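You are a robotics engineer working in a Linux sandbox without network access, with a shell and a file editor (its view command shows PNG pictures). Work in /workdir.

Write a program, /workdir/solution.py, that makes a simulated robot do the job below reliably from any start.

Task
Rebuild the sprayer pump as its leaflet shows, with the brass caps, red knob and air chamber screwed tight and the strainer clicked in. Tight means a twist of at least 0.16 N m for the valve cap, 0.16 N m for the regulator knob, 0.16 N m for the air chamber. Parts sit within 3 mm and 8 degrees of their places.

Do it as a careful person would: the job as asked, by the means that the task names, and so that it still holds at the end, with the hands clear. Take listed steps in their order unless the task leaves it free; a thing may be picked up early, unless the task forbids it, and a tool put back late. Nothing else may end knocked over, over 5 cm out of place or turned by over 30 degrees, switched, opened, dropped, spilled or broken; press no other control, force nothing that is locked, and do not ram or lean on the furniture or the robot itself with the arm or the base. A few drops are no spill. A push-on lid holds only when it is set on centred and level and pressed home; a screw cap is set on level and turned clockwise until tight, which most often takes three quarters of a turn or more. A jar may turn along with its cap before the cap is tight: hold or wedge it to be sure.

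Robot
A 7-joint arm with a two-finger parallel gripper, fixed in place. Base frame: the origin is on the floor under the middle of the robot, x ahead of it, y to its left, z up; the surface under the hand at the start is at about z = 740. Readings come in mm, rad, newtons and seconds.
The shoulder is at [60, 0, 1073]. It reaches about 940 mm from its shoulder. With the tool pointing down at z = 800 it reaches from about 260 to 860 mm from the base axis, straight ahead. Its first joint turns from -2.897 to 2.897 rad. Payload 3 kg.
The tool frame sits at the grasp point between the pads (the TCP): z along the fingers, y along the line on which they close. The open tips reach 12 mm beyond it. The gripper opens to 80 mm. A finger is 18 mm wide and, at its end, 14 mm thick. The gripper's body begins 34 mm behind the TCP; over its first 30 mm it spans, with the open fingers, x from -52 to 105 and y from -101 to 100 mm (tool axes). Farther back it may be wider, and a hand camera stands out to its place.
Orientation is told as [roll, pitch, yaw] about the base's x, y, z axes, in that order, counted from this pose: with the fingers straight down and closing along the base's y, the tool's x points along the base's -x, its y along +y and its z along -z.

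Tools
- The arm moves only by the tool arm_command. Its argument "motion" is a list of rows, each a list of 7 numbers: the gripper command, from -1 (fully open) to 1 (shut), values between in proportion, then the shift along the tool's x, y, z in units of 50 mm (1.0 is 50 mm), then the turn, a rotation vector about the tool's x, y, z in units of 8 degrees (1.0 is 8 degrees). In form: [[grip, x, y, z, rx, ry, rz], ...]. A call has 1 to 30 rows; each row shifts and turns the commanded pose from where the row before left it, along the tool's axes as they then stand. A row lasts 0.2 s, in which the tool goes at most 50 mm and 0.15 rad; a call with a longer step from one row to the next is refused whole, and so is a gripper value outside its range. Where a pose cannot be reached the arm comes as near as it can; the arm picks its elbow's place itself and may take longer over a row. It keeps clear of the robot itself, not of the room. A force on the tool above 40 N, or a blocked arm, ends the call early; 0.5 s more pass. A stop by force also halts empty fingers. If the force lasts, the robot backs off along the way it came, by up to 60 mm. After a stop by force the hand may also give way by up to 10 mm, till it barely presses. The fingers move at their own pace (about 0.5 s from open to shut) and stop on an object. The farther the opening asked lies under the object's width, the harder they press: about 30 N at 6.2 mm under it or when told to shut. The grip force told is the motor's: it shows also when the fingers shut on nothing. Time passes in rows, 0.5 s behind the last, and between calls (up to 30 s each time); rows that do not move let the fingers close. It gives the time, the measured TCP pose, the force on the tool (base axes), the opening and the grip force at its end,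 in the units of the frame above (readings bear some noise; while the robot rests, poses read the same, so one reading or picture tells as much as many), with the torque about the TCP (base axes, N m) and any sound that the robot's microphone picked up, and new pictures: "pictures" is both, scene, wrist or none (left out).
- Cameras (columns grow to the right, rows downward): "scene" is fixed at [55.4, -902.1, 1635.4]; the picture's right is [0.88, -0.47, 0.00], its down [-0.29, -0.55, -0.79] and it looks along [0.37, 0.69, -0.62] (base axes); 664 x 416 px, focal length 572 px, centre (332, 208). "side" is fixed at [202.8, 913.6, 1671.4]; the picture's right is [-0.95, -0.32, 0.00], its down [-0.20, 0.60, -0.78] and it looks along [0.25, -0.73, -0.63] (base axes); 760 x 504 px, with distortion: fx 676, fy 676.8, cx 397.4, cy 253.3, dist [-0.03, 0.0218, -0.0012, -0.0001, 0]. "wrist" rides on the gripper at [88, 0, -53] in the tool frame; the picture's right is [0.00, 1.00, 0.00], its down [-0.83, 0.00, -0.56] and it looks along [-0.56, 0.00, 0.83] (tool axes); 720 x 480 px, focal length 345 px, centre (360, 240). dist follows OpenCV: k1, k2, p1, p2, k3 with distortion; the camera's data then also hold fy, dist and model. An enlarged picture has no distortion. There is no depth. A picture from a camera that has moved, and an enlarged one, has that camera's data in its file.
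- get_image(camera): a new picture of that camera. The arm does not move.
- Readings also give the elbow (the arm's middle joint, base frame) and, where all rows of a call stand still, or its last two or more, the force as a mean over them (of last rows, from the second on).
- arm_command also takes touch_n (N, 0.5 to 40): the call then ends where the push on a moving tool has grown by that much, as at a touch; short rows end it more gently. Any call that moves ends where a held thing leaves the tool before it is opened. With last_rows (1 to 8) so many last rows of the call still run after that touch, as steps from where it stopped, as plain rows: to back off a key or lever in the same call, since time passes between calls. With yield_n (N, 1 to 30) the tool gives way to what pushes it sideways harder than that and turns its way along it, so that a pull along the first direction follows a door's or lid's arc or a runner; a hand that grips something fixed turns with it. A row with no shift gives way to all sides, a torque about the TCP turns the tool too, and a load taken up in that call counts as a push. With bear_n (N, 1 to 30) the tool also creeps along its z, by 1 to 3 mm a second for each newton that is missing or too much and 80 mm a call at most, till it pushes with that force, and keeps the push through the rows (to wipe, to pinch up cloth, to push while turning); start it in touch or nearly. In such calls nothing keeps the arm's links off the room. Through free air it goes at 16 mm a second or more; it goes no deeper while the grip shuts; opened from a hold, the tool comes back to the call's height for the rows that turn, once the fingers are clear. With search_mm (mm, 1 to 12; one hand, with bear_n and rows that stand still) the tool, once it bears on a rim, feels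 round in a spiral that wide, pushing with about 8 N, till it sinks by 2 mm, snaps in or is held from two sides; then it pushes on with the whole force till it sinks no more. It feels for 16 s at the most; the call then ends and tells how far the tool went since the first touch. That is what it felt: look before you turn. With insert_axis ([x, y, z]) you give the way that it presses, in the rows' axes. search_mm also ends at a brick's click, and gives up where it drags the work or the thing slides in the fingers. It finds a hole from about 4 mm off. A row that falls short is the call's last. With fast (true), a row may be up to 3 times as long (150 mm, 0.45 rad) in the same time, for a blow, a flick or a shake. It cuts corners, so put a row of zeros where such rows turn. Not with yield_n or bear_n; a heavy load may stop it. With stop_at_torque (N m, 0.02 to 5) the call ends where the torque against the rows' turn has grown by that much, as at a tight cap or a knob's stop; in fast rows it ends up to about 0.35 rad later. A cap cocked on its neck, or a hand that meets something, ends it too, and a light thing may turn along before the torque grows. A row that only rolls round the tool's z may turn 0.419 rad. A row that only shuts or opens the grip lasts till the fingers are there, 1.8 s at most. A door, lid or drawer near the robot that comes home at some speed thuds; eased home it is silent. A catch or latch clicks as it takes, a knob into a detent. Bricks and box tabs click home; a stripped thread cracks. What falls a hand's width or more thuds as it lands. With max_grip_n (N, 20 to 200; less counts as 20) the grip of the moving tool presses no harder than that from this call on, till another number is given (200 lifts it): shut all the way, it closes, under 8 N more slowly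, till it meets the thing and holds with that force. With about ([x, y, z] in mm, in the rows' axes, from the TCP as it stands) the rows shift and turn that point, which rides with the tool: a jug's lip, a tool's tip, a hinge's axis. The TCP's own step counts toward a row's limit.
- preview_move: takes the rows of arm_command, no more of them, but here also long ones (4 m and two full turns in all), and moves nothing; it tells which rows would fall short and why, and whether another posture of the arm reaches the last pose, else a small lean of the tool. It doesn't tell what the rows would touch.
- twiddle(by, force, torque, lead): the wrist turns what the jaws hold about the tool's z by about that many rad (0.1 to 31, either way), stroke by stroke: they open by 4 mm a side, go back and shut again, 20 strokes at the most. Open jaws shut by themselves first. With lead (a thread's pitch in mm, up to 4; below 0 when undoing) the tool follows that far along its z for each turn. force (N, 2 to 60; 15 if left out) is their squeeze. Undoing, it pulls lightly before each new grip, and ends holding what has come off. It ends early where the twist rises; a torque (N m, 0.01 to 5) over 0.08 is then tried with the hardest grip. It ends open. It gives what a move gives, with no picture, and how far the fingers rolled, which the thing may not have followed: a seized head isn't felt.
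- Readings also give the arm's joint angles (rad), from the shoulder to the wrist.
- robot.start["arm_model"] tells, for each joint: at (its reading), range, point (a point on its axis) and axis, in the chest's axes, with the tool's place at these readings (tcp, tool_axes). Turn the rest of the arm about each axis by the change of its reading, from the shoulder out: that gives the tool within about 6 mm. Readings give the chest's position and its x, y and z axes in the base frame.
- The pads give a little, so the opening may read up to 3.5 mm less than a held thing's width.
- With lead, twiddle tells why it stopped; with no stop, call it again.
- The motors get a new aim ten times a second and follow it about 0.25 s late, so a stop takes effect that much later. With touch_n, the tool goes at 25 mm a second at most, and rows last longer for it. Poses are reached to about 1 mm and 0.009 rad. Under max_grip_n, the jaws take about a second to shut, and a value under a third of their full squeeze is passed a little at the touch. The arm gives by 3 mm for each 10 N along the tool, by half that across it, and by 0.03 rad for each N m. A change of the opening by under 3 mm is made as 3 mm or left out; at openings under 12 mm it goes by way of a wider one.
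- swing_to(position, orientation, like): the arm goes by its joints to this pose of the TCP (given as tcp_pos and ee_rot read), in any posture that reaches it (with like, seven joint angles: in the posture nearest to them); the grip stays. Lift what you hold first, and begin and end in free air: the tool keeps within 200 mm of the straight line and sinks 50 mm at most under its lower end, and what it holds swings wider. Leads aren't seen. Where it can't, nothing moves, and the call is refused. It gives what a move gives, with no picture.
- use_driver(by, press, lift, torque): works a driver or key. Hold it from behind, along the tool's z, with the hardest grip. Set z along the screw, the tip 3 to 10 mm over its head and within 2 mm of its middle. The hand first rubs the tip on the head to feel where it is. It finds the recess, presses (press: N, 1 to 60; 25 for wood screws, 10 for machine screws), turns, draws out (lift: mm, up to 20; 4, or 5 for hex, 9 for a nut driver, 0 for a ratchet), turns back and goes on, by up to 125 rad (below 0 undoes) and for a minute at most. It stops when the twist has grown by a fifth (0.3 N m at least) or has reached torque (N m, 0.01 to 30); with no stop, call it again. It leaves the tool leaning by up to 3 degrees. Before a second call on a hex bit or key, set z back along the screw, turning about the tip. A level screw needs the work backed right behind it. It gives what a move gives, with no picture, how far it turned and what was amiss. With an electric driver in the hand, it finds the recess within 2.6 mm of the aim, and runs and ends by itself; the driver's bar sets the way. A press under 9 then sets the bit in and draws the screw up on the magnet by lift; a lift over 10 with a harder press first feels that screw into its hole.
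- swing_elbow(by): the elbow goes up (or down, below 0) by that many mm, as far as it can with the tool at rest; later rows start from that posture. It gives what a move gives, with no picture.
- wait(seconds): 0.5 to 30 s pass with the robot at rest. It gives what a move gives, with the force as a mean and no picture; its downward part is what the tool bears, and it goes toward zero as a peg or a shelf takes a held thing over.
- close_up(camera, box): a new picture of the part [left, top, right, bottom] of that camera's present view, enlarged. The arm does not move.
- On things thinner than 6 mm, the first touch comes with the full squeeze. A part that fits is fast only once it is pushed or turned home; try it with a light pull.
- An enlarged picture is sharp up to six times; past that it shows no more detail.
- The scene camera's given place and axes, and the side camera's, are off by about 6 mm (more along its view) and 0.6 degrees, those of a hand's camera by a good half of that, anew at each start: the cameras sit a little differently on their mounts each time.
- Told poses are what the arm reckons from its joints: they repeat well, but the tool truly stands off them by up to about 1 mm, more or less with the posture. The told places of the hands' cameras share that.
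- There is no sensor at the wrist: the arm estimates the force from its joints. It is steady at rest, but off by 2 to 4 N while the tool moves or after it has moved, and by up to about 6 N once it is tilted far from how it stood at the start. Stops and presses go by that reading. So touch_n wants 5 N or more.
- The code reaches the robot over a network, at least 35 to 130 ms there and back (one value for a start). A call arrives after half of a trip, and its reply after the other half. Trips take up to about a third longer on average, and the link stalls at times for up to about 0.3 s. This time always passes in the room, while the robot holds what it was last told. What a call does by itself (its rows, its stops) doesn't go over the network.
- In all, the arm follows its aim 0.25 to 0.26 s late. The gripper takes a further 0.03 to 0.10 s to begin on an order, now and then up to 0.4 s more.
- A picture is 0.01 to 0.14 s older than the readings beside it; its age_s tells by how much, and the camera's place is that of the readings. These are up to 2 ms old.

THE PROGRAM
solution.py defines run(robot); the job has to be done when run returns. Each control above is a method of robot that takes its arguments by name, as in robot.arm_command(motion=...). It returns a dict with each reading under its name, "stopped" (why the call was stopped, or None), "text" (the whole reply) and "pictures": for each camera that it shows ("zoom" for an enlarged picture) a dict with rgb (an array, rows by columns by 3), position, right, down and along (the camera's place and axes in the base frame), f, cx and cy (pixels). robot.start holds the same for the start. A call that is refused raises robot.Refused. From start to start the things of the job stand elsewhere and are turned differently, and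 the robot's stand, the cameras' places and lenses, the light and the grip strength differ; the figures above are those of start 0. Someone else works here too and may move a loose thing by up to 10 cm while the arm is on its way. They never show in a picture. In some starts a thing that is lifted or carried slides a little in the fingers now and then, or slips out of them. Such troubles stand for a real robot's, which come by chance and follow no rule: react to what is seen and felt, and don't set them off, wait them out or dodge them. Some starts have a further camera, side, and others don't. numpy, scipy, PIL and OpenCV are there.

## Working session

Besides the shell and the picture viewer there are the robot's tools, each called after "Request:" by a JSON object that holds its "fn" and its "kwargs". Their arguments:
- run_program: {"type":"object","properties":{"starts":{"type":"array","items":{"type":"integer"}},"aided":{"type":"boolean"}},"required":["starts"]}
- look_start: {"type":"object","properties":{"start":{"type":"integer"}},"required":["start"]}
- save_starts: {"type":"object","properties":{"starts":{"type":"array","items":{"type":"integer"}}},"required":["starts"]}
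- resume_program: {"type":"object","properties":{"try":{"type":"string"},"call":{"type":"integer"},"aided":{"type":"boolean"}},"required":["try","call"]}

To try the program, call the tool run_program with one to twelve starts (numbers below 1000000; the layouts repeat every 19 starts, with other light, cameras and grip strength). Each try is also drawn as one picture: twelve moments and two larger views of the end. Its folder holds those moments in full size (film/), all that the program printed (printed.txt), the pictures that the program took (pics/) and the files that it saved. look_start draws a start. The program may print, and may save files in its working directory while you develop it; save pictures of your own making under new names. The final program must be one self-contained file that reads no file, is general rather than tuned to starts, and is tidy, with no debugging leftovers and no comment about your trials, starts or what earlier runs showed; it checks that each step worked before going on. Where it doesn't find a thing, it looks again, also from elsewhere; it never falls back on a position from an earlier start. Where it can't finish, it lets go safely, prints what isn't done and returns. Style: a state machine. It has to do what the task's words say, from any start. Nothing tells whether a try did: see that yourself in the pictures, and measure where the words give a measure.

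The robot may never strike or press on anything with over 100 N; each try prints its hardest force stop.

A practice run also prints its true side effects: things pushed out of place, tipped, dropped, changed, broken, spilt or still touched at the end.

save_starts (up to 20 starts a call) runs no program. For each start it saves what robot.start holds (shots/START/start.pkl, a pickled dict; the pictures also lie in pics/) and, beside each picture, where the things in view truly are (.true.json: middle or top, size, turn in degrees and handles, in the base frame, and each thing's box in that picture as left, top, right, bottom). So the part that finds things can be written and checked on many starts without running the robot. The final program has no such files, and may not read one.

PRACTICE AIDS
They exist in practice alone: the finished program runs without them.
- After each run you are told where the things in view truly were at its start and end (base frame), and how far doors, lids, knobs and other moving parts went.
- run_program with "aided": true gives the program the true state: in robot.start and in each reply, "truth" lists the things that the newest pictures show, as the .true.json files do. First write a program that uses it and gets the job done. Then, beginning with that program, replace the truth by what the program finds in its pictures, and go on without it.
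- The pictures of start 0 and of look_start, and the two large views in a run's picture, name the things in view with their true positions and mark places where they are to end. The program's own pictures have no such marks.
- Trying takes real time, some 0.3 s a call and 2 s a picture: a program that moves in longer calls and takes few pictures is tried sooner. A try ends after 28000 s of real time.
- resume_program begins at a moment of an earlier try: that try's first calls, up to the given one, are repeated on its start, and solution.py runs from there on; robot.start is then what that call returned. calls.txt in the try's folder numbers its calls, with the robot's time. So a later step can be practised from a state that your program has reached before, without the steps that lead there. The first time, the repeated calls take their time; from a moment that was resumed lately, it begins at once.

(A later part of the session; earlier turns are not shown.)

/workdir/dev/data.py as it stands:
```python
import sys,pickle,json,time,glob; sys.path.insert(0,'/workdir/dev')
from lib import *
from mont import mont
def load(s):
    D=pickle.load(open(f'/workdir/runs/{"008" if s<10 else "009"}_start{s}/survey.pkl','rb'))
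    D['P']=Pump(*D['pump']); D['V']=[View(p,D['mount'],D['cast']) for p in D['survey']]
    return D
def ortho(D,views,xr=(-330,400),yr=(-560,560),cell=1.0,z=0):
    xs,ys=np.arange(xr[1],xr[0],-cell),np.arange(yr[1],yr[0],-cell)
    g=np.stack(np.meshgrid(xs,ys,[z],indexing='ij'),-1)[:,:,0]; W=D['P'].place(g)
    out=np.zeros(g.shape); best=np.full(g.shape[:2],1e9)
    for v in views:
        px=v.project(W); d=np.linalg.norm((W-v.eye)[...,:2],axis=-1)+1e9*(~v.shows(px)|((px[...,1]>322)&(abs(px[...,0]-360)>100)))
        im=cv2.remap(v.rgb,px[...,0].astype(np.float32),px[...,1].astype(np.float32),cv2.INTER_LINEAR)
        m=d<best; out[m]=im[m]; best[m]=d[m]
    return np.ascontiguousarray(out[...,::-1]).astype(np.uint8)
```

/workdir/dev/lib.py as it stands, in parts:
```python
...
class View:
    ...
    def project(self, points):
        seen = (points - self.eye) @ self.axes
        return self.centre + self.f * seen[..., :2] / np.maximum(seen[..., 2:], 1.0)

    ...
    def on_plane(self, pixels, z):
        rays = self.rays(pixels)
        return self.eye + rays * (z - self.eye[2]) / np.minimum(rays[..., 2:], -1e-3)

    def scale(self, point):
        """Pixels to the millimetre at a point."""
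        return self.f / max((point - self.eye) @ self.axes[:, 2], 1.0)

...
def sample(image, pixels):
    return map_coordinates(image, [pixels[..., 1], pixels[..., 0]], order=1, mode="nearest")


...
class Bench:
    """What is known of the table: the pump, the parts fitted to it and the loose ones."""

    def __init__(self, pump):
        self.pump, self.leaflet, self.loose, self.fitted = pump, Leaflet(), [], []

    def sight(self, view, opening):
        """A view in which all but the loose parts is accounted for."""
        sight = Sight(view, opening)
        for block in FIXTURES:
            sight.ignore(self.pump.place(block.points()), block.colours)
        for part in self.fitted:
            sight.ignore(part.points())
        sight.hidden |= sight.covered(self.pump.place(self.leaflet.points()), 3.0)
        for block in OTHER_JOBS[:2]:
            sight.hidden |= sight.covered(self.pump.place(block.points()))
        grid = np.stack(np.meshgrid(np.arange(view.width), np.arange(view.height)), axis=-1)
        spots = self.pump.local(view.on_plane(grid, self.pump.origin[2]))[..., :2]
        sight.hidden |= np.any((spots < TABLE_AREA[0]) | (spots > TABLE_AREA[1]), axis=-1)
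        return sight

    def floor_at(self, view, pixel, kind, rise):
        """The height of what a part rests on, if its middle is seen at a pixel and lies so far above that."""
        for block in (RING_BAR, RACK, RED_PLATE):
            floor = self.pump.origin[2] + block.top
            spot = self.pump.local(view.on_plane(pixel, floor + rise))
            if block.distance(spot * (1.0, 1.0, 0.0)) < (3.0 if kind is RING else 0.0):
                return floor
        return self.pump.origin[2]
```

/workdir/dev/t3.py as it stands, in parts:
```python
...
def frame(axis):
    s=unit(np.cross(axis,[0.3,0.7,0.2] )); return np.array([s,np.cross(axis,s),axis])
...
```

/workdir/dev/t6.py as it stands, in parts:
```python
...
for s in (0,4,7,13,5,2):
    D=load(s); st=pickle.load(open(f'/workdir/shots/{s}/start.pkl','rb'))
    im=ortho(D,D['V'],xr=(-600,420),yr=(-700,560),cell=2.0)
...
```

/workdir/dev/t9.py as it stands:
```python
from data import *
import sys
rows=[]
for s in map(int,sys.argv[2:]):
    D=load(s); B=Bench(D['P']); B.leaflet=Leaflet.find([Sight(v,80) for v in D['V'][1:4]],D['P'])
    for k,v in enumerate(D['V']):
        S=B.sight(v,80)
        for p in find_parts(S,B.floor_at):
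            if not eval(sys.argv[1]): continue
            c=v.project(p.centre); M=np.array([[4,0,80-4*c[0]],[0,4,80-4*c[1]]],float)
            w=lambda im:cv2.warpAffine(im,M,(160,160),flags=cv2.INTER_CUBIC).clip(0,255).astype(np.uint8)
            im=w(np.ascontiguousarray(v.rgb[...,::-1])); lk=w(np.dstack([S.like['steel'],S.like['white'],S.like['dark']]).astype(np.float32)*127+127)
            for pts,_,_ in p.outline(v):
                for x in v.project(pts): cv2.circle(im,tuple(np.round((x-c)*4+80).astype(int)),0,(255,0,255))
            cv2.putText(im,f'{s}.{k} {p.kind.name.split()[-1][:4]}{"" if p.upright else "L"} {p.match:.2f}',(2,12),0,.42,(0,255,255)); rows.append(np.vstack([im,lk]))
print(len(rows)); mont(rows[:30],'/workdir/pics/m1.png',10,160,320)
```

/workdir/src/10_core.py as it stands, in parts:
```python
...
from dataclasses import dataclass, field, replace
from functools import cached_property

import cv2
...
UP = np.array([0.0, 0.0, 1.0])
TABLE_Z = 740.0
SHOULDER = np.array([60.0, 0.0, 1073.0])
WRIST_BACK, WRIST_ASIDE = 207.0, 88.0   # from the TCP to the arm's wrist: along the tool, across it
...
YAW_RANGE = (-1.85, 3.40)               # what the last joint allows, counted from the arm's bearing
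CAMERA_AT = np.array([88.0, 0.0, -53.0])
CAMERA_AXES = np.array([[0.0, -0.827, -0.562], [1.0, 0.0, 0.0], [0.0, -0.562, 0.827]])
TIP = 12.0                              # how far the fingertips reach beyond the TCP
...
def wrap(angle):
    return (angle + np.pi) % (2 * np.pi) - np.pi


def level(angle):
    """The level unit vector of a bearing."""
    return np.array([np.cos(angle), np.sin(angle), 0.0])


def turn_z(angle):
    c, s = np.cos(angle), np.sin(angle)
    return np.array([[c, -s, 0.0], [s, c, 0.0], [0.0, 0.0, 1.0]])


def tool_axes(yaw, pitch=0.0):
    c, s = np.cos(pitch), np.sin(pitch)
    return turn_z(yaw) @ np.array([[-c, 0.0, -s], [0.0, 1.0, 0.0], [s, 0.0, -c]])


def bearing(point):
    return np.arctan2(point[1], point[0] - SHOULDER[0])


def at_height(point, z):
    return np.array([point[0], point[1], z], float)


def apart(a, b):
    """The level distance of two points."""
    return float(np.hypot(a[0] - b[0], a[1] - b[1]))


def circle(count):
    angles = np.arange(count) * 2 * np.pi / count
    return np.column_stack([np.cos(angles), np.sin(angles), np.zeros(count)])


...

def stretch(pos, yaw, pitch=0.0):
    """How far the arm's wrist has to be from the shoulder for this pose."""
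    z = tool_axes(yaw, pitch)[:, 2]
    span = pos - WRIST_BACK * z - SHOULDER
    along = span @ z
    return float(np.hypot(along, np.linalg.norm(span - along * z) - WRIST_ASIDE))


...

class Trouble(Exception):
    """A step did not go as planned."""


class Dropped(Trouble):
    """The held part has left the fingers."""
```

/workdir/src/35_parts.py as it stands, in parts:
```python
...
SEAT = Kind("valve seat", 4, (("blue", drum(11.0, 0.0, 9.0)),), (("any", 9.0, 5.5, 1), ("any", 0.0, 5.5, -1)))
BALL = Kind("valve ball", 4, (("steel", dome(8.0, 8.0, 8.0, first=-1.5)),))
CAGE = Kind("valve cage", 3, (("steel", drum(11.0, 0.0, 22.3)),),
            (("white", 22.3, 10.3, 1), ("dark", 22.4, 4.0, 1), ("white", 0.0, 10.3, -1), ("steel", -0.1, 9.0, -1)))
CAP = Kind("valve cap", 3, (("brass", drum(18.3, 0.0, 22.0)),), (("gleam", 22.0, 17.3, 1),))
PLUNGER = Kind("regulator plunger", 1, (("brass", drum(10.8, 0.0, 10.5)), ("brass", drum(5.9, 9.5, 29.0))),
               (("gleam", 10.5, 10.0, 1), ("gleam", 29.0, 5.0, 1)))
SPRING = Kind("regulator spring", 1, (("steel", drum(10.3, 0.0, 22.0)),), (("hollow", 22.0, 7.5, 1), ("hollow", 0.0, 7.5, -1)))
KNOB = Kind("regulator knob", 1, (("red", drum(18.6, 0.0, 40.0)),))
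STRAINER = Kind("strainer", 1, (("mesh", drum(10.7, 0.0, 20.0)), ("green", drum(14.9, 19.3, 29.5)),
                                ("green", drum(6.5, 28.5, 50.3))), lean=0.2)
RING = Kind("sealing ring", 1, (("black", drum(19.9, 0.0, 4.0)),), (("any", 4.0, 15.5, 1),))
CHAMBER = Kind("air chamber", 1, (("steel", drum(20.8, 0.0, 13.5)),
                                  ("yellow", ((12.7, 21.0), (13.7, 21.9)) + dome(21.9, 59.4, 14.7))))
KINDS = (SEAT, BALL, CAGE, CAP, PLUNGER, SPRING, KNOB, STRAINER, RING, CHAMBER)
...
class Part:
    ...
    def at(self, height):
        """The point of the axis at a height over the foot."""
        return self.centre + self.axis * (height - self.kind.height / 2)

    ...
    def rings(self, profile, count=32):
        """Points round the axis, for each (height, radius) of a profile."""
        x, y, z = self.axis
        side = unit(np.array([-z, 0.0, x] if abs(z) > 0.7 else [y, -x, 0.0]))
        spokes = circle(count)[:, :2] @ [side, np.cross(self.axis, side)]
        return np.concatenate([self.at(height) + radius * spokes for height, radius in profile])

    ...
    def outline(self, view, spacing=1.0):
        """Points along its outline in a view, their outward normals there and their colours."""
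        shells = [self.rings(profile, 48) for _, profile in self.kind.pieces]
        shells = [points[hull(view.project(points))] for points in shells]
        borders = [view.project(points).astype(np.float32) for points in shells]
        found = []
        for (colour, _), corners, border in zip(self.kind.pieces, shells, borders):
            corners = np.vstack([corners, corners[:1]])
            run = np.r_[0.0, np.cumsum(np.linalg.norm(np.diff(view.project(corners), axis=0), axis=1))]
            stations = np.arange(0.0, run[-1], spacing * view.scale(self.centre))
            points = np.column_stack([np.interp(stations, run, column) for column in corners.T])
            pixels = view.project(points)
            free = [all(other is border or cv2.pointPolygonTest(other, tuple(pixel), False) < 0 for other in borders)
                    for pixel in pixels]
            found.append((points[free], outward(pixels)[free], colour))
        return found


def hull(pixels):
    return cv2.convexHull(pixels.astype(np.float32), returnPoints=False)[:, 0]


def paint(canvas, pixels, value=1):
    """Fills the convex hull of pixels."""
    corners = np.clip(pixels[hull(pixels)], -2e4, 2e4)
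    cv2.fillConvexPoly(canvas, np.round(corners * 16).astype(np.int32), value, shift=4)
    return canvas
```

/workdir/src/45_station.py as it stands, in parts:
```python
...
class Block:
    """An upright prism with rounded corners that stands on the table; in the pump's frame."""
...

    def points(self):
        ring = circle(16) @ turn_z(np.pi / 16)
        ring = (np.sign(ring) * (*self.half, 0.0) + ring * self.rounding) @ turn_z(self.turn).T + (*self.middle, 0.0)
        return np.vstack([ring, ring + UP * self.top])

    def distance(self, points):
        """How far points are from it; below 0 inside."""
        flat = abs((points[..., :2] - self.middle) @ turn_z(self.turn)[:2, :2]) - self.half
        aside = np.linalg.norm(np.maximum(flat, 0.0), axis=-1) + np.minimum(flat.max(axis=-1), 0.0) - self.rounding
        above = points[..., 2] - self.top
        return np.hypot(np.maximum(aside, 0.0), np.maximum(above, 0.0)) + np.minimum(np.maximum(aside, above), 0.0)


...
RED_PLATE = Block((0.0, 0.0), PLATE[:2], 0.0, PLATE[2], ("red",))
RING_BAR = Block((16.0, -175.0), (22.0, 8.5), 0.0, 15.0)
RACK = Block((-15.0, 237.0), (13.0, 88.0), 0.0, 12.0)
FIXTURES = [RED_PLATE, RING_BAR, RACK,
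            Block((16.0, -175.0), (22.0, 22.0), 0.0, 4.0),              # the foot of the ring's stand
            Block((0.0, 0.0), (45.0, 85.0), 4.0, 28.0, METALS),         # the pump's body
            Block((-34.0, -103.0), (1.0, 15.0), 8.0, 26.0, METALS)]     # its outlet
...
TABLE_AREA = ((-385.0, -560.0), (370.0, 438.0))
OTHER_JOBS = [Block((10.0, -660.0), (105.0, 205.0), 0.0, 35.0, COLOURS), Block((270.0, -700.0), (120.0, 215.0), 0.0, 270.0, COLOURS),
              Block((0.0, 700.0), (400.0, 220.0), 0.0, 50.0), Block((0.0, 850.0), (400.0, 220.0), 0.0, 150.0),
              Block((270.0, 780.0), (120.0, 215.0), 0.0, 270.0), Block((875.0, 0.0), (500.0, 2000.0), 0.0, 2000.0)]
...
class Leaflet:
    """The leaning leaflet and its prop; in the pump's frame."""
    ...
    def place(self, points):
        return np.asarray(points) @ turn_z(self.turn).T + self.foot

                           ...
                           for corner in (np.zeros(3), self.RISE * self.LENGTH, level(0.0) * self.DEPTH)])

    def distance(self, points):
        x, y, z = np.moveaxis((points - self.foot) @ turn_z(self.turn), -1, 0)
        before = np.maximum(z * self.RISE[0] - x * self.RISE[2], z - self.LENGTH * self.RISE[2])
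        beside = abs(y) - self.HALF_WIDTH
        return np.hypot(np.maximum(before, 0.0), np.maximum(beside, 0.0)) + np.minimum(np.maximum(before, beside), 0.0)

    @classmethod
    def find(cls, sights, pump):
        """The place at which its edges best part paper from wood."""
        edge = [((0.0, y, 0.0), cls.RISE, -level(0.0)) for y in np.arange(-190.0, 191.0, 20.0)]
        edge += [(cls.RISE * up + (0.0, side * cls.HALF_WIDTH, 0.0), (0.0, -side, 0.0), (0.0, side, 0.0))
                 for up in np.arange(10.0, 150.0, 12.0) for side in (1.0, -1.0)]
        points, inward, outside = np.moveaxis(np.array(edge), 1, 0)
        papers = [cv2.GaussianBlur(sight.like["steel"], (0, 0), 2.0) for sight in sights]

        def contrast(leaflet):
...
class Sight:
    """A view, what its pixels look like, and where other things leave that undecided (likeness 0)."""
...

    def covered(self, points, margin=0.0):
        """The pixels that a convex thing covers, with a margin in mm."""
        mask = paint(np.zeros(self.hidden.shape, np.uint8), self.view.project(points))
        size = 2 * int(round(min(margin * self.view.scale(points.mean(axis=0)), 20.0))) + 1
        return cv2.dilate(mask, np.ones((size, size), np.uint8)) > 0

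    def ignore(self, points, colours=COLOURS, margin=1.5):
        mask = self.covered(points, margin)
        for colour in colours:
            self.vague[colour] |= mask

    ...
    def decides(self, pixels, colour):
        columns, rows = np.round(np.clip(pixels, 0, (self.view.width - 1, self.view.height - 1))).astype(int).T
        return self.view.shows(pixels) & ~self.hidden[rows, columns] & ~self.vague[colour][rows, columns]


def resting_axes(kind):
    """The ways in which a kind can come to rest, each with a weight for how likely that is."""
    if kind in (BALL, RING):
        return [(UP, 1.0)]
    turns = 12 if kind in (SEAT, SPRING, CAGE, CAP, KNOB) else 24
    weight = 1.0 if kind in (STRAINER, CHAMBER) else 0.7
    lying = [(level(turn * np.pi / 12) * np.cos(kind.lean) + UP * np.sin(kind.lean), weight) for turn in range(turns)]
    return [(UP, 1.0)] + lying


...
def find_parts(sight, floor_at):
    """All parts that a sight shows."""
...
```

```bash
cd /workdir
python - <<'EOF'
s=open('src/10_core.py').read()
a=s.index('def stretch'); b=s.index('class Trouble')
s=s[:a]+'''def lattice(low, high, spacing):
    """Points all over the surface of a box."""
    ticks = [np.linspace(a, b, int(np.ceil((b - a) / spacing)) + 1) for a, b in zip(low, high)]
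    points = np.stack(np.meshgrid(*ticks), axis=-1).reshape(-1, 3)
    return points[np.any((points == low) | (points == high), axis=1)]


def make_pose(pos, yaw, pitch=0.0):
    return np.array([*pos, yaw, pitch], float)


def raised(pose, by):
    return pose + (0.0, 0.0, by, 0.0, 0.0)


def camera_pose(eye, yaw, pitch):
    """The pose that puts the hand camera at eye."""
    return make_pose(eye - tool_axes(yaw, pitch) @ CAMERA_AT, yaw, pitch)


'''+s[b:]
a=s.index('SHOULDER = '); b=s.index('CAMERA_AT =')
s=s[:a]+'''SHOULDER_X = 60.0
YAW_MIDDLE = 0.78                       # the middle of the last joint's range, counted from the arm's bearing
'''+s[b:]
s=s.replace("point[0] - SHOULDER[0]","point[0] - SHOULDER_X")
s=s.replace("from functools import cached_property\n","from enum import Enum, auto\nfrom functools import cached_property, lru_cache\n")
open('src/10_core.py','w').write(s)

s=open('src/45_station.py').read()
a=s.index('    def distance(self, points):\n        x, y, z = np.moveaxis'); b=s.index('    @classmethod\n    def find')
s=s[:a]+'''    def blocks(self):
        steps = np.arange(2.0, self.DEPTH, 4.0)
        tops = np.minimum((steps + 2.0) * np.tan(self.SLOPE), self.LENGTH * self.RISE[2])
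        return [Block(self.place((x, 0.0, 0.0))[:2], (2.0, self.HALF_WIDTH), 0.0, top, turn=self.turn)
                for x, top in zip(steps, tops)]

'''+s[b:]
a=s.index('    def points(self):\n        ring = circle(16)'); b=s.index('GREYS =')
s=s[:a]+'''    def points(self, margin=0.0):
        ring = circle(24) @ turn_z(np.pi / 24)
        ring = np.sign(ring) * (*self.half, 0.0) + ring * (self.rounding + margin)
        ring = ring @ turn_z(self.turn).T + (*self.middle, 0.0)
        return np.vstack([ring, ring + UP * self.top])

    def holds(self, spot, margin=0.0):
        return np.all(abs((spot[:2] - self.middle) @ turn_z(self.turn)[:2, :2]) < np.add(self.half, margin))


'''+s[b:]
open('src/45_station.py','w').write(s)
EOF
cat > src/20_arm.py <<'EOF'

# ------------------------------------------------------------------------------------- the arm

class Kinematics:
    """Works out postures from the arm's model, with the elbow up."""

    def __init__(self, start):
        model, chest = start["arm_model"], np.array(start["chest position"], float)
        axes = np.array(start["chest axes"], float)
        self.at, self.limits = np.array(model["at"]), np.array(model["range"]) + (0.12, -0.12)
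        self.limits[3, 0] = 0.72        # the elbow is never quite straight
        self.points, self.axes = chest + np.array(model["point"]) @ axes, np.array(model["axis"]) @ axes
        self.tcp, self.tool = chest + np.array(model["tcp"]) @ axes, (np.array(model["tool_axes"]) @ axes).T

    def forward(self, joints):
        """The joints' points and axes, the TCP and the tool's axes."""
        turns = Rotation.from_rotvec(self.axes * (joints - self.at)[:, None]).as_matrix()
        turn, shift, points, axes = np.eye(3), np.zeros(3), [], []
        for point, axis, own in zip(self.points, self.axes, turns):
            points.append(turn @ point + shift)
            axes.append(turn @ axis)
            turn = turn @ own
            shift = points[-1] - turn @ point
        return np.array(points), np.array(axes), turn @ self.tcp + shift, turn @ self.tool

    def solve(self, pose, joints=None):
        """The joint angles for a pose, starting from given ones; None if it is out of reach."""
        if joints is None:
            joints = np.array([bearing(pose), 0.5, 0.0, 1.8, 0.0, 0.85, bearing(pose) - pose[3]])
        goal = tool_axes(*pose[3:])
        for _ in range(40):
            points, axes, tcp, tool = self.forward(joints)
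            miss = np.r_[(pose[:3] - tcp) / 300.0, Rotation.from_matrix(goal @ tool.T).as_rotvec()]
            if np.linalg.norm(miss) < 0.002:
                return joints
            slopes = np.hstack([np.cross(axes, tcp - points) / 300.0, axes]).T * (1, 1, 0.3, 1, 1, 1, 1)
            step = slopes.T @ np.linalg.solve(slopes @ slopes.T + 3e-4 * np.eye(6), miss) * (1, 1, 0.3, 1, 1, 1, 1)
            joints = np.clip(joints + step / max(1.0, abs(step).max() / 0.35), *self.limits.T)
        return None

    def links(self, joints):
        """Points on the underside of the forearm and the wrist."""
        points, axes, _, _ = self.forward(joints)
        elbow, wrist, head = points[3], points[5], points[6] - axes[6] * ((points[6] - points[5]) @ axes[6])
        middles = [(wrist + (elbow - wrist) * share, 62.0) for share in (0.0, 0.15, 0.3, 0.5)]
        middles += [(head + axes[6] * along, 52.0) for along in (-15.0, 30.0, 70.0)]
        bowl = np.vstack([circle(12) * np.cos(angle) - UP * np.sin(angle) for angle in (0.0, 0.5, 1.0, 1.4)])
        return np.vstack([middle + radius * bowl for middle, radius in middles])


class Arm:
    """Absolute moves on top of the robot's relative rows. aim is the commanded pose: x, y, z, yaw, pitch."""

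    def __init__(self, robot):
        self.robot = robot
        self.read(robot.start)
        self.take_stock()
        self.width, self.span = self.opening, None

    def read(self, reply):
        self.reply = reply
        self.pos = np.array(reply["tcp_pos"], float)
        self.axes = Rotation.from_euler("xyz", reply["ee_rot"]).as_matrix() @ tool_axes(0.0)
        self.joints = np.array(reply["joint angles"], float)
        self.opening = reply["opening"]
        self.force = np.array(reply.get("mean force", reply["wrist_force"]), float)
        return reply

    def take_stock(self):
        """Takes the measured pose for the commanded one, after a call that ended who knows where."""
        near = bearing(self.pos) - self.joints[6]
        yaw = near + wrap(np.arctan2(-self.axes[0, 1], self.axes[1, 1]) - near)
        self.aim = make_pose(self.pos, yaw, np.arctan2(self.axes[2, 0], -self.axes[2, 2]))

    def anchor(self):
        """Sets the robot's commanded pose to the one counted here. Only in free air."""
        self.read(self.robot.swing_to(position=self.aim[:3].tolist(), like=self.joints.tolist(),
                                      orientation=[0.0, float(self.aim[4]), float(wrap(self.aim[3]))]))

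    def row(self, shift=(0.0, 0.0, 0.0), turn=(0.0, 0.0, 0.0)):
        grip = np.clip(1.0 - self.width / 40.0, -1.0, 1.0)
        return [float(v) for v in (grip, *np.divide(shift, 50.0), *np.divide(turn, np.radians(8.0)))]

    def rows_through(self, poses, step):
        rows, last = [], self.aim
        for pose in poses:
            change = pose - last
            count = int(np.ceil(max(np.linalg.norm(change[:3]) / step, np.hypot(*change[3:]) / 0.14, 1e-6)))
            for i in range(count):
                a, b = last + change * i / count, last + change * (i + 1) / count
                axes = tool_axes(*a[3:])
                turn = Rotation.from_matrix(axes.T @ tool_axes(*b[3:])).as_rotvec()
                rows.append(self.row(axes.T @ (b - a)[:3], turn))
            last = pose
        return rows

    def send(self, rows, **options):
        """Runs rows; gives the reason why they were cut short, if they were."""
        for i in range(0, len(rows), 30):
            stopped = self.read(self.robot.arm_command(motion=rows[i:i + 30], **options))["stopped"]
            if self.span is not None and not self.holding():
                self.take_stock()
                raise Dropped("the part has slipped out of the fingers")
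            if stopped:
                return stopped
        return None

    def follow(self, *poses, step=45.0, rest=0):
        """Goes through free air by way of poses, then rests for some rows."""
        stopped = self.send(self.rows_through(poses, step) + [self.row()] * rest)
        self.aim = poses[-1].copy()
        if stopped or np.linalg.norm(self.pos - self.aim[:3]) > 7.0:
            self.take_stock()
            raise Trouble(stopped or "the arm fell short of its goal")

    def lower(self, z, touch, step):
        """Goes straight down to a height; tells whether a touch of so many newtons ended that early."""
        goal = raised(self.aim, z - self.aim[2])
        touched = self.send(self.rows_through([goal], step), touch_n=touch) is not None
        self.aim = raised(goal, self.pos[2] - z) if touched else goal
        return touched

    def settle(self, pos, within=0.3):
        """Nudges the tool, against the joints' friction, till it stands over pos."""
        for _ in range(4):
            miss = pos[:2] - self.pos[:2]
            if np.linalg.norm(miss) < within:
                break
            self.follow(self.aim + (*miss * 0.8, 0.0, 0.0, 0.0), rest=1)

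    def open(self, width):
        self.width, self.span = min(width, 80.0), None
        self.send([self.row()])

    def close(self, span, squeeze):
        """Shuts the fingers on a thing of that width; tells whether they hold such a thing."""
        self.width = span - squeeze
        self.send([self.row()] * 2)
        self.span = span
        if not (self.holding() and self.opening < span + 2.0):
            self.span = None
        return self.span is not None

    def holding(self):
        return self.opening > max(self.span - 4.0, self.width + 0.4) or self.span - self.width < 3.0
EOF
cat > src/50_bench.py <<'EOF'

class Terrain:
    """The heights of all that stands on the table, widened by a margin."""
    CORNER, SIZE = np.array([-600.0, -800.0]), (1600, 1100)

    def __init__(self, pump, blocks, margin):
        self.pump = pump
        self.heights = np.full(self.SIZE, 1.2 if margin < 9.0 else margin, np.float32)
        for block in sorted(blocks, key=lambda b: b.top):
            paint(self.heights, block.points(margin)[:24, :2] - self.CORNER, float(block.top + margin))

    def shortfall(self, points):
        """By how much points must be raised to be clear; 0 or less if they are."""
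        local = self.pump.local(points)
        columns, rows = np.round(np.clip(local[:, :2] - self.CORNER, 0, np.subtract(self.SIZE[::-1], 1))).astype(int).T
        return float(np.max(self.heights[rows, columns] - local[:, 2]))


class Bench:
    """What is known of the table: the pump, the parts fitted to it and the loose ones."""

    def __init__(self, pump):
        self.pump, self.leaflet, self.loose, self.fitted = pump, Leaflet(), [], []

    def blocks_of(self, part):
        blocks, axis = [], part.axis @ turn_z(self.pump.heading)
        for _, profile in part.kind.pieces:
            low, high, radius = profile[0][0], profile[-1][0], max(r for _, r in profile)
            middle = self.pump.local(part.at((low + high) / 2))
            top = self.pump.local(part.rings(profile, 16))[:, 2].max()
            run = np.hypot(*axis[:2]) * (high - low) / 2
            rounding = radius * abs(axis[2])
            blocks.append(Block(middle[:2], (run, radius - rounding), rounding, top, turn=np.arctan2(axis[1], axis[0])))
        return blocks

    def terrain(self, margin, without=()):
        blocks = FIXTURES + OTHER_JOBS + self.leaflet.blocks()
        for part in self.loose + self.fitted:
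            if part not in without:
                blocks = blocks + self.blocks_of(part)
        return Terrain(self.pump, blocks, margin)

    def sight(self, view, opening):
        """A view in which all but the loose parts is accounted for."""
        sight = Sight(view, opening)
        for block in FIXTURES:
            if block.colours and sight.faces(self.pump.place(block.points())):
                sight.ignore(self.pump.place(block.points()), block.colours)
        for part in self.fitted:
            if sight.faces(part.points()):
                sight.ignore(part.points())
        for points in [self.leaflet.points()] + [block.points() for block in OTHER_JOBS[:2]]:
            sight.hidden |= sight.covered(self.pump.place(points), 3.0)
        grid = np.stack(np.meshgrid(np.arange(view.width), np.arange(view.height)), axis=-1)
        spots = self.pump.local(view.on_plane(grid, self.pump.origin[2]))[..., :2]
        sight.hidden |= np.any((spots < TABLE_AREA[0]) | (spots > TABLE_AREA[1]), axis=-1)
        return sight

    def floor_at(self, view, pixel, kind, rise):
        """The height of what a part rests on, if its middle is seen at a pixel and lies so far above that."""
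        for block in (RING_BAR, RACK, RED_PLATE):
            floor = self.pump.origin[2] + block.top
            if block.holds(self.pump.local(view.on_plane(pixel, floor + rise)), 3.0 if kind is RING else 0.0):
                return floor
        return self.pump.origin[2]

    def update(self, sight):
        """Takes in what a sight shows of the loose parts: they may be new, moved or gone."""
        for part in self.loose:
            if sight.shown_share(part) > 0.9 and sight.colour_share(part) < 0.25:
                self.loose = [other for other in self.loose if other is not part]
        for part in find_parts(sight, self.floor_at):
            if part.match < 0.48 or sight.shown_share(part) < 0.7:
                continue
            part.trust = part.match * sight.shown_share(part) ** 2 * sight.view.scale(part.centre) ** 0.3
            rivals = [other for other in self.loose if overlap(part, other)]
            if all(part.trust > other.trust or sight.colour_share(other) < 0.5 < sight.shown_share(other) for other in rivals):
                self.loose = [other for other in self.loose if other not in rivals] + [part]

    def stock(self, kind):
        """The loose parts of a kind, as many as there should be, the surest first."""
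        wanted = kind.count - sum(part.kind is kind for part in self.fitted)
        return sorted((part for part in self.loose if part.kind is kind), key=lambda part: -part.trust)[:wanted]

    def missing(self):
        return [kind for kind in KINDS
                if len(self.stock(kind)) + sum(part.kind is kind for part in self.fitted) < kind.count]


def overlap(a, b):
    """Whether two parts would stand in each other, so that they must be one thing."""
    spines = [np.array([part.at(height) for height in np.linspace(0.25, 0.75, 4) * part.kind.height])[:, :2] for part in (a, b)]
    gap = np.linalg.norm(spines[0][:, None] - spines[1], axis=-1).min()
    return gap < 0.6 * sum(min(max(r for _, r in profile) for _, profile in part.kind.pieces) for part in (a, b))
EOF
python - <<'EOF'
s=open('/workdir/src/45_station.py').read()
s=s.replace('''    def covered(self, points, margin=0.0):
        """The pixels that a convex thing covers, with a margin in mm."""
        mask = paint(np.zeros(self.hidden.shape, np.uint8), self.view.project(points))
''','''    def faces(self, points):
        return np.any((points - self.view.eye) @ self.view.axes[:, 2] > 5.0)

    def covered(self, points, margin=0.0):
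        """The pixels that a convex thing covers, with a margin in mm."""
        depths = (points - self.view.eye) @ self.view.axes[:, 2] - 5.0
        front, back = points[depths > 0], points[depths <= 0]
        if not len(front):
            return np.zeros_like(self.hidden)
        shares = depths[depths > 0][:, None] / (depths[depths > 0][:, None] - depths[depths <= 0])
        cuts = front[:, None] + shares[..., None] * (back - front[:, None])
        mask = paint(np.zeros(self.hidden.shape, np.uint8), self.view.project(np.vstack([front, *cuts])))
''')
s=s.replace('''    def faces(self, points):
        return np.any((points - self.view.eye) @ self.view.axes[:, 2] > 5.0)

''','')
s=s.replace('''

def resting_axes''','''
    def face_of(self, part):
        """Pixels spread over a part's picture, for each of its pieces with its colour."""
        return [(colour, self.view.project(part.rings([(h, r * share) for h, r in profile[1:-1] for share in (0.75, 0.9)], 12)))
                for colour, profile in part.kind.pieces]

    def shown_share(self, part):
        return float(np.mean(np.concatenate([self.decides(pixels, colour) for colour, pixels in self.face_of(part)])))

    def colour_share(self, part):
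        """The share of a part's picture that has the part's colour."""
        return float(np.mean(np.concatenate([sample(self.like["gleam" if colour == "brass" else colour], pixels) > -0.3
                                             for colour, pixels in self.face_of(part)])))


def resting_axes''')
open('/workdir/src/45_station.py','w').write(s)
s=open('/workdir/src/50_bench.py').read()
s=s.replace("if block.colours and sight.faces(self.pump.place(block.points())):","if block.colours:").replace("            if sight.faces(part.points()):\n                sight.ignore(part.points())","            sight.ignore(part.points())")
open('/workdir/src/50_bench.py','w').write(s)
s=open('/workdir/src/35_parts.py').read()
s=s.replace("up to 1\n","up to 1\n    trust: float = 0.0      # the same, weighed by how good a picture of it that was\n")
s=s.replace("corners = np.clip(pixels[hull(pixels)], -2e4, 2e4)\n    cv2.fillConvexPoly(canvas, np.round(corners * 16)","border = np.clip(pixels[hull(pixels)], -1e6, 1e6)\n    cv2.fillConvexPoly(canvas, np.round(border * 16)")
s=s.replace('''        for (colour, _), corners, border in zip(self.kind.pieces, shells, borders):
            corners = np.vstack([corners, corners[:1]])''','''        for (colour, _), loop, border in zip(self.kind.pieces, shells, borders):
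            loop = np.vstack([loop, loop[:1]])''').replace("np.diff(view.project(corners)","np.diff(view.project(loop)").replace("for column in corners.T","for column in loop.T")
open('/workdir/src/35_parts.py','w').write(s)
EOF
cat > src/60_plan.py <<'EOF'

# ------------------------------------------------------------------------------------ planning

# How each kind is held to be fitted: the height of the fingertips over its foot, and its width there.
FIT_HOLD = {SEAT: (4.5, 22.0), BALL: (4.0, 16.0), CAGE: (15.5, 22.0), CAP: (6.0, 36.8), PLUNGER: (14.0, 11.8),
            SPRING: (8.0, 20.6), KNOB: (16.0, 37.0), STRAINER: (31.0, 13.0), RING: (-0.5, 39.8), CHAMBER: (38.0, 43.8)}
# The stretch of each kind, along its axis, by which it is moved about the table.
WAIST = {SEAT: (0.5, 8.5), BALL: (5.5, 10.5), CAGE: (1.0, 21.0), CAP: (1.0, 21.0), PLUNGER: (0.5, 10.0),
         SPRING: (1.0, 21.0), KNOB: (2.0, 38.0), STRAINER: (20.0, 29.0), RING: (0.0, 4.0), CHAMBER: (30.0, 58.0)}
# How far each kind may lean when it is let go and still come to stand.
RIGHTS_ITSELF = {SEAT: 0.8, CAGE: 0.45, CAP: 0.6, PLUNGER: 0.4, SPRING: 0.45, KNOB: 0.35, STRAINER: 0.08, CHAMBER: 0.08}
MARGINS = (7.0, 4.5, 2.5, 1.0)
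TRAVEL_MARGIN = 12.0
HAND_BODY = np.vstack([lattice((-32.0, -102.0, -100.0), (32.0, 102.0, -34.0), 13.0),
                       lattice((32.0, -26.0, -90.0), (112.0, 26.0, -34.0), 13.0),
                       lattice((-52.0, -40.0, -110.0), (-32.0, 40.0, -44.0), 13.0)])


@lru_cache(maxsize=64)
def hand_points(opening):
    """Points all over the hand, in the tool's frame."""
    finger = np.vstack([lattice((-9.0, 0.0, -5.0), (9.0, 14.0, TIP), 4.7)] + [
        lattice((-10.0, 0.0, z), (10.0, 14.0 + (-5.0 - z) * 0.68, z), 6.0) for z in (-11.0, -18.0, -26.0)])
    finger = finger + (0.0, opening / 2, 0.0)
    return np.vstack([finger, finger * (1.0, -1.0, 1.0), HAND_BODY])


def placed(points, pose):
    return pose[:3] + points @ tool_axes(*pose[3:]).T


def in_hand(part, pos, axes):
    """A part's place in the tool's frame."""
    return replace(part, centre=(part.centre - pos) @ axes, axis=part.axis @ axes)


def in_room(held, pos, axes):
    return replace(held, centre=pos + axes @ held.centre, axis=axes @ held.axis)


def yaws_round(point, step=np.radians(10.0)):
    """All yaws, the most comfortable at a point first."""
    turns = np.arange(-2.8, 3.6 + step, step) if False else np.arange(-np.pi, np.pi, step) + YAW_MIDDLE
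    return bearing(point) + turns[np.argsort(abs(turns))]


class Purpose(Enum):
    FIT = auto()        # the part goes straight to the pump
    STAND = auto()      # it is stood up on the table
    SHIFT = auto()      # it is put where it is easier to get at


@dataclass
class Grasp:
    purpose: Purpose
    pose: np.ndarray
    span: float         # the part's width between the pads
    merit: float
    opening: float = 0.0


class Planner:
    """Finds grasps, places and ways on which the arm touches nothing."""

    def __init__(self, kinematics, bench):
        self.kinematics, self.bench = kinematics, bench

    def reaches(self, pose, terrain):
        """The joint angles for a pose, if there are any that keep the wrist and forearm clear."""
        joints = self.kinematics.solve(pose)
        return joints if joints is not None and terrain.shortfall(self.kinematics.links(joints)) <= 0 else None

    def best(self, grasps, terrains, accept=lambda grasp: True):
        """The best of some grasps, by merit and by the room round the open fingers."""
        rated = []
        for grasp in grasps:
            for margin, terrain in zip(MARGINS, terrains):
                opening = round(grasp.span + 2.0 * np.clip(margin + 1.0, 2.5, 6.0))
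                if terrain.shortfall(placed(hand_points(opening), grasp.pose)) <= 0:
                    rated.append(replace(grasp, merit=grasp.merit + 3.0 * np.log(margin), opening=opening))
                    break
        for grasp in sorted(rated, key=lambda g: -g.merit)[:250]:
            if self.reaches(grasp.pose, terrains[1]) is not None and accept(grasp):
                return grasp
        return None

    def grasp(self, part, near_yaw=None, shift_only=False):
        """The best way to pick a part up, or None."""
        terrains = [self.bench.terrain(margin, without=[part]) for margin in MARGINS]

        def comfort(yaw):
            return -0.4 * abs(yaw - bearing(part.centre)) + (near_yaw is not None and abs(yaw - near_yaw) < 0.12)

        grasp = None
        if part.upright and not shift_only:
            tips, span = FIT_HOLD[part.kind]
            pos = part.at(tips + TIP)
            if self.kinematics.solve(make_pose(pos + 10.0 * level(bearing(pos)), bearing(pos))) is not None:
                grasp = self.best([Grasp(Purpose.FIT, make_pose(pos, yaw), span, comfort(yaw)) for yaw in yaws_round(pos)], terrains)
        elif not shift_only:
            grasp = self.best(self.slanted(part, Purpose.STAND, comfort), terrains, lambda g: self.can_stand(part, g))
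        return grasp or self.best(self.slanted(part, Purpose.SHIFT, comfort), terrains)

    def slanted(self, part, purpose, comfort):
        """Grasps at any slant that take a part by its waist."""
        low, high = WAIST[part.kind]
        waist = np.array([part.at(height) for height in np.linspace(low, high, 15)])
        if part.upright:
            yaws = yaws_round(part.centre, np.radians(12.0))
        else:
            along = np.arctan2(part.axis[1], part.axis[0])
            middle = bearing(part.centre) + YAW_MIDDLE
            yaws = [middle + wrap(yaw - middle) for yaw in (along, along + np.pi)]
        floor, grasps = part.bottom, []
        for yaw in yaws:
            for pitch in np.arange(-0.5, 1.11, 0.1):
                if part.upright and pitch != 0 and (pitch < 0 or abs(wrap(yaw - bearing(part.centre) - np.pi)) > 1.0) and abs(pitch) > 0.01:
                    continue
                axes = tool_axes(yaw, pitch)
                for depth, share in [(depth, share) for depth in (1.0, 5.0, 8.0) for share in (0.5, 0.8)]:
                    pos = part.at(low + share * (high - low)) - depth * axes[:, 2]
                    pos[2] = max(pos[2], floor + 2.0 + TIP * np.cos(pitch) + 9.0 * abs(np.sin(pitch)))
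                    x, _, z = ((waist - pos) @ axes).T
                    covered = np.mean((abs(x) < 8.0) & (z > -5.0) & (z < TIP - 1.5)) * (high - low)
                    if covered >= min(5.0, 0.7 * (high - low)) and np.min((part.points() - pos) @ axes[:, 2]) > -30.0:
                        merit = comfort(yaw) + 0.25 * min(covered, 12.0) - 0.08 * depth - 2.5 * abs(pitch) * (purpose is Purpose.SHIFT)
                        grasps.append(Grasp(purpose, make_pose(pos, yaw, pitch), 2.0 * part.kind.radius, merit))
        return grasps

    def standing_pitches(self, held):
        """The pitches at which a held part would come to stand, the surest first."""
        exact = np.arctan2(held.axis[0], -held.axis[2])
        return [exact - np.sign(exact) * lean for lean in np.arange(0.0, RIGHTS_ITSELF[held.kind] + 0.01, 0.08)]

    def can_stand(self, part, grasp):
        held = in_hand(part, grasp.pose[:3], tool_axes(*grasp.pose[3:]))
        for pitch in self.standing_pitches(held):
            pose = self.resting_pose(held, np.zeros(3), 0.0, pitch)
            if -0.7 < pitch < 1.25 and placed(hand_points(80), pose)[:, 2].min() > self.bench.pump.origin[2] + 3.0:
                return True
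        return False

    def resting_pose(self, held, spot, yaw, pitch):
        """The pose in which a held part rests on the table at a spot."""
        part = in_room(held, np.zeros(3), tool_axes(yaw, pitch))
        return make_pose(at_height(spot - part.centre, self.bench.pump.origin[2] - part.bottom), yaw, pitch)

    def put_down(self, held, purpose, now):
        """The pose in which to let a held part go, at a clear spot within easy reach."""
        pump = self.bench.pump
        room, clear = self.bench.terrain(32.0), self.bench.terrain(5.0)
        clear.heights[clear.heights < 2.0] = 2.0
        spots = [pump.place((x, y, 0.0)) for x in np.arange(-310.0, 0.0, 25.0) for y in np.arange(-380.0, 381.0, 25.0)]
        spots = [spot for spot in spots if 430.0 < np.hypot(*spot[:2]) < 690.0
                 and room.shortfall(spot + UP * 33.0 + np.vstack([circle(12) * held.kind.radius, np.zeros(3)])) <= 0]
        spots.sort(key=lambda spot: apart(spot, now) + 0.7 * apart(spot, pump.origin))
        pitches = self.standing_pitches(held) if purpose is Purpose.STAND else [now[4]]
        points = np.vstack([hand_points(round(2.0 * held.kind.radius + 14.0))])
        for pitch in pitches:
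            for spot in spots[:60]:
                for yaw in sorted(yaws_round(spot, np.radians(20.0)), key=lambda y: abs(y - bearing(spot) - now[3] + bearing(now))):
                    pose = self.resting_pose(held, spot, yaw, pitch)
                    part = in_room(held, pose[:3], tool_axes(yaw, pitch))
                    if (clear.shortfall(placed(points, pose)) <= 0 and self.reaches(pose, clear) is not None
                            and self.leads_on(part, purpose) and self.route(now, pose, 2.0 * held.kind.radius, held)):
                        return pose
        raise Trouble("there is no room to put the part down")

    def leads_on(self, part, purpose):
        if purpose is Purpose.STAND or part.upright:
            return True
        grasp = self.grasp(part)
        return grasp is not None and grasp.purpose is Purpose.STAND

    def route(self, start, goal, opening, held=None):
        """Poses that lead from start up, across and down to goal, as low as is safe; or None."""
        terrain = self.bench.terrain(TRAVEL_MARGIN)
        points = hand_points(round(opening))
        points = points if held is None else np.vstack([points, held.points()])

        def drawn_in(pose):
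            return pose - (*level(bearing(pose)) * max(np.hypot(*pose[:2]) - 600.0, 0.0), 0.0, 0.0)

        def upright(pose):
            return make_pose(drawn_in(pose)[:3], pose[3])

        best = None
        for via in ([], [drawn_in(start)], [drawn_in(goal)], [drawn_in(start), drawn_in(goal)],
                    [drawn_in(start), upright(start), upright(goal), drawn_in(goal)]):
            poses = self.skim([start, *via, goal], points, terrain)
            if poses is not None:
                rise = max(pose[2] for pose in poses) - max(start[2], goal[2], poses[0][2], poses[-1][2])
                if best is None or rise < best[0]:
                    best = (rise, poses)
                if rise < 70.0:
                    break
        return None if best is None else best[1]

    def skim(self, waypoints, points, terrain):
        """Poses along waypoints, each raised till it clears the terrain; None if one is out of reach."""
        poses = [waypoints[0]]
        for a, b in zip(waypoints, waypoints[1:]):
            count = int(np.ceil(max(apart(a, b) / 14.0, np.hypot(*(b - a)[3:]) / 0.066, 1.0)))
            poses += [a + (b - a) * (i + 1) / count for i in range(count)]
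        poses = np.array(poses)
        joints, needs = self.kinematics.solve(poses[0]), []
        for pose in poses:
            pose = raised(pose, max(terrain.shortfall(placed(points, pose)), 0.0))
            joints = self.kinematics.solve(pose, joints)
            if joints is None:
                return None
            needs.append(pose[2] + max(terrain.shortfall(self.kinematics.links(joints)), 0.0))
        steps = abs(np.subtract.outer(np.arange(len(poses)), np.arange(len(poses))))
        poses[:, 2] = np.max(np.array(needs) - 9.0 * np.maximum(steps - 2, 0), axis=1)
        return [*poses[:-1:2], poses[-1]]
EOF
sed -i 's/turns = np.arange(-2.8, 3.6 + step, step) if False else /turns = /' src/60_plan.py
./build.sh; cat > dev/t10.py <<'EOF'
from data import *
import sys
for s in map(int,sys.argv[1:]):
    D=load(s); B=Bench(D['P']); B.leaflet=Leaflet.find([Sight(v,80) for v in D['V'][1:4]],D['P'])
    for v in D['V']: B.update(B.sight(v,80))
    K=Kinematics(pickle.load(open(f'/workdir/shots/{s}/start.pkl','rb'))); PL=Planner(K,B); out=[]; t0=time.time(); extra=len(B.loose)-20; miss=[k.name for k in B.missing()]
    for kind in KINDS:
        for p in B.stock(kind):
            g=PL.grasp(p); n=kind.name.split()[-1]
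            if g is None: out.append(f'{n}:NONE@{B.pump.local(p.centre).round()}')
            elif g.purpose is not Purpose.FIT:
                B.loose.remove(p); held=in_hand(p,g.pose[:3],tool_axes(*g.pose[3:]))
                try: q=PL.put_down(held,g.purpose,raised(g.pose,20)); r=f'{q[3]-bearing(q):.1f}/{q[4]:.2f}/h{q[2]-740:.0f}'
                except Trouble: r='NOROOM'
                out.append(f'{n}:{g.purpose.name[:2]} r{np.hypot(*p.centre[:2]):.0f} {g.pose[3]-bearing(p.centre):.1f}/{g.pose[4]:.1f}>{r}')
            elif g.opening-g.span<8: out.append(f'{n}:tight')
            if p in B.loose: B.loose.remove(p)
    print(s,f'{time.time()-t0:.0f}s',extra,miss,' | '.join(out),flush=True)
EOF
cd dev; timeout 500 python t10.py 0 1 2 3 4 5 6 7 8 > /tmp/a.txt 2>&1 & cd /workdir/dev; timeout 500 python t10.py 9 10 11 12 13 14 15 16 17 18 > /tmp/b.txt 2>&1; wait; cat /tmp/a.txt /tmp/b.txt
```

```text
0 1s 0 [] seat:NONE@[83. 44.  4.] | seat:tight | seat:NONE@[164. 242.   4.] | strainer:ST r616 2.9/-0.4>-0.3/0.97/h30 | chamber:NONE@[-90. -43.  22.]
1 1s 0 [] seat:tight | cage:SH r872 2.7/0.6>2.5/0.60/h17 | strainer:ST r696 -1.2/0.8>0.1/-0.49/h26 | chamber:ST r582 0.4/-0.4>-1.0/1.17/h44
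2 3s 0 [] seat:NONE@[118.  72.   4.] | cap:SH r906 -2.4/0.6>-2.4/0.60/h17 | strainer:ST r560 1.5/0.8>1.5/-0.49/h26 | chamber:ST r698 -1.4/0.8>0.4/-0.69/h55
3 4s 0 [] seat:NONE@[81. 63.  4.] | ball:SH r833 2.5/0.6>2.5/0.60/h16 | cage:NONE@[188. 343.  11.] | cap:NONE@[ 195. -248.   11.] | strainer:ST r608 1.5/0.8>1.5/-0.49/h26 | chamber:SH r796 -1.2/-0.0>-1.3/-0.00/h29
4 4s 0 [] ball:tight | ball:NONE@[  26. -116.    8.] | cap:SH r874 2.9/0.2>2.9/0.20/h16 | strainer:ST r692 0.3/-0.4>-1.0/0.97/h25 | chamber:NONE@[  83. -326.   22.]
5 5s 0 [] seat:tight | cage:SH r867 2.7/0.4>2.5/0.40/h18 | spring:NONE@[268. 355.  11.] | strainer:ST r767 0.1/-0.4>-1.0/0.97/h25 | chamber:NONE@[  88. -354.   22.]
6 1s 0 [] ball:tight | ball:NONE@[ 143. -159.    8.] | strainer:ST r544 1.7/-0.4>2.5/0.97/h25 | chamber:ST r786 0.5/-0.3>-1.0/1.27/h46
7 8s 0 [] seat:NONE@[ 80. 316.   4.] | ball:SH r857 3.3/0.3>NOROOM | ball:SH r861 3.3/0.4>3.2/0.40/h17 | ball:SH r883 -2.4/0.8>NOROOM | cage:SH r838 -0.1/-0.0>0.1/-0.00/h22 | cap:NONE@[  82. -376.   11.] | spring:SH r836 2.9/0.1>2.9/0.10/h15 | strainer:ST r876 -0.1/-0.3>-2.4/1.07/h31 | chamber:ST r729 3.6/-0.4>-1.0/1.17/h44
8 2s 0 [] spring:SH r899 2.5/0.8>2.5/0.80/h17 | knob:SH r864 2.5/0.1>2.5/0.10/h32 | strainer:ST r584 -0.9/-0.3>-1.0/0.99/h26 | chamber:ST r797 0.1/-0.4>-1.0/1.17/h44
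9 2s 2 [] ball:tight | cap:SH r863 3.1/0.2>3.2/0.20/h18 | strainer:ST r596 -0.9/-0.2>-1.3/1.09/h30 | chamber:ST r761 0.7/-0.4>1.1/1.17/h44
10 2s 2 [] seat:NONE@[110. 359.   4.] | seat:tight | knob:SH r883 2.5/0.3>2.5/0.30/h22 | strainer:ST r635 3.2/-0.4>-1.0/0.97/h26 | chamber:ST r873 -0.0/-0.4>-1.3/1.17/h45
11 3s 0 [] seat:tight | seat:NONE@[240. 357.   4.] | ball:NONE@[ 11. 162.   8.] | cap:SH r842 0.2/-0.0>0.1/-0.00/h24 | cap:SH r897 -2.4/0.6>-2.4/0.60/h16 | strainer:ST r593 -1.3/-0.2>-2.0/1.09/h28 | chamber:ST r873 0.5/-0.3>-1.0/1.27/h43
12 4s 0 [] seat:tight | cap:NONE@[ 237. -315.   11.] | spring:tight | knob:SH r929 2.7/0.7>2.5/0.70/h21 | strainer:ST r721 -0.9/-0.2>-1.0/1.09/h31 | chamber:ST r562 0.3/0.8>0.4/-0.69/h55
13 5s 0 [] ball:SH r862 -2.2/0.3>NOROOM | ball:tight | ball:tight | knob:SH r867 2.7/0.1>2.5/0.10/h32 | strainer:ST r722 1.1/-0.3>2.5/1.07/h27 | chamber:SH r792 1.2/-0.0>0.4/-0.00/h23
14 3s 0 [] seat:NONE@[184. 276.   4.] | ball:SH r859 3.3/0.1>3.2/0.10/h15 | ball:tight | ball:tight | cage:SH r878 2.7/0.2>2.5/0.20/h15 | spring:SH r762 -0.1/-0.0>0.1/-0.00/h25 | strainer:ST r430 -0.1/0.8>0.8/-0.49/h26 | chamber:SH r759 -0.2/-0.0>-0.3/-0.00/h23
15 1s -1 ['valve ball'] ball:tight | ball:tight | strainer:ST r707 -1.1/-0.2>-1.3/1.09/h30 | chamber:NONE@[108. -57.  22.]
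16 4s 0 [] ball:SH r748 -0.1/-0.0>-0.3/-0.00/h15 | cap:SH r890 -2.2/0.7>-2.0/0.70/h22 | strainer:SH r760 -0.8/-0.0>-1.3/-0.00/h25 | chamber:ST r797 1.4/-0.4>2.5/1.17/h54
17 10s 0 [] ball:SH r903 3.1/0.4>3.2/0.40/h17 | cage:NONE@[113. 102.  11.] | cage:SH r745 -0.1/-0.4>0.1/-0.40/h19 | cap:SH r863 2.7/0.1>2.5/0.10/h15 | strainer:SH r778 -0.4/-0.0>0.1/-0.00/h17 | chamber:ST r628 -1.0/-0.4>-1.0/1.17/h45
18 3s 0 [] cage:SH r894 2.7/0.3>NOROOM | cage:SH r851 -0.1/-0.0>0.1/-0.00/h21 | strainer:ST r672 -0.7/0.8>-0.6/-0.49/h25 | chamber:ST r897 0.1/-0.4>-1.0/1.17/h43
```

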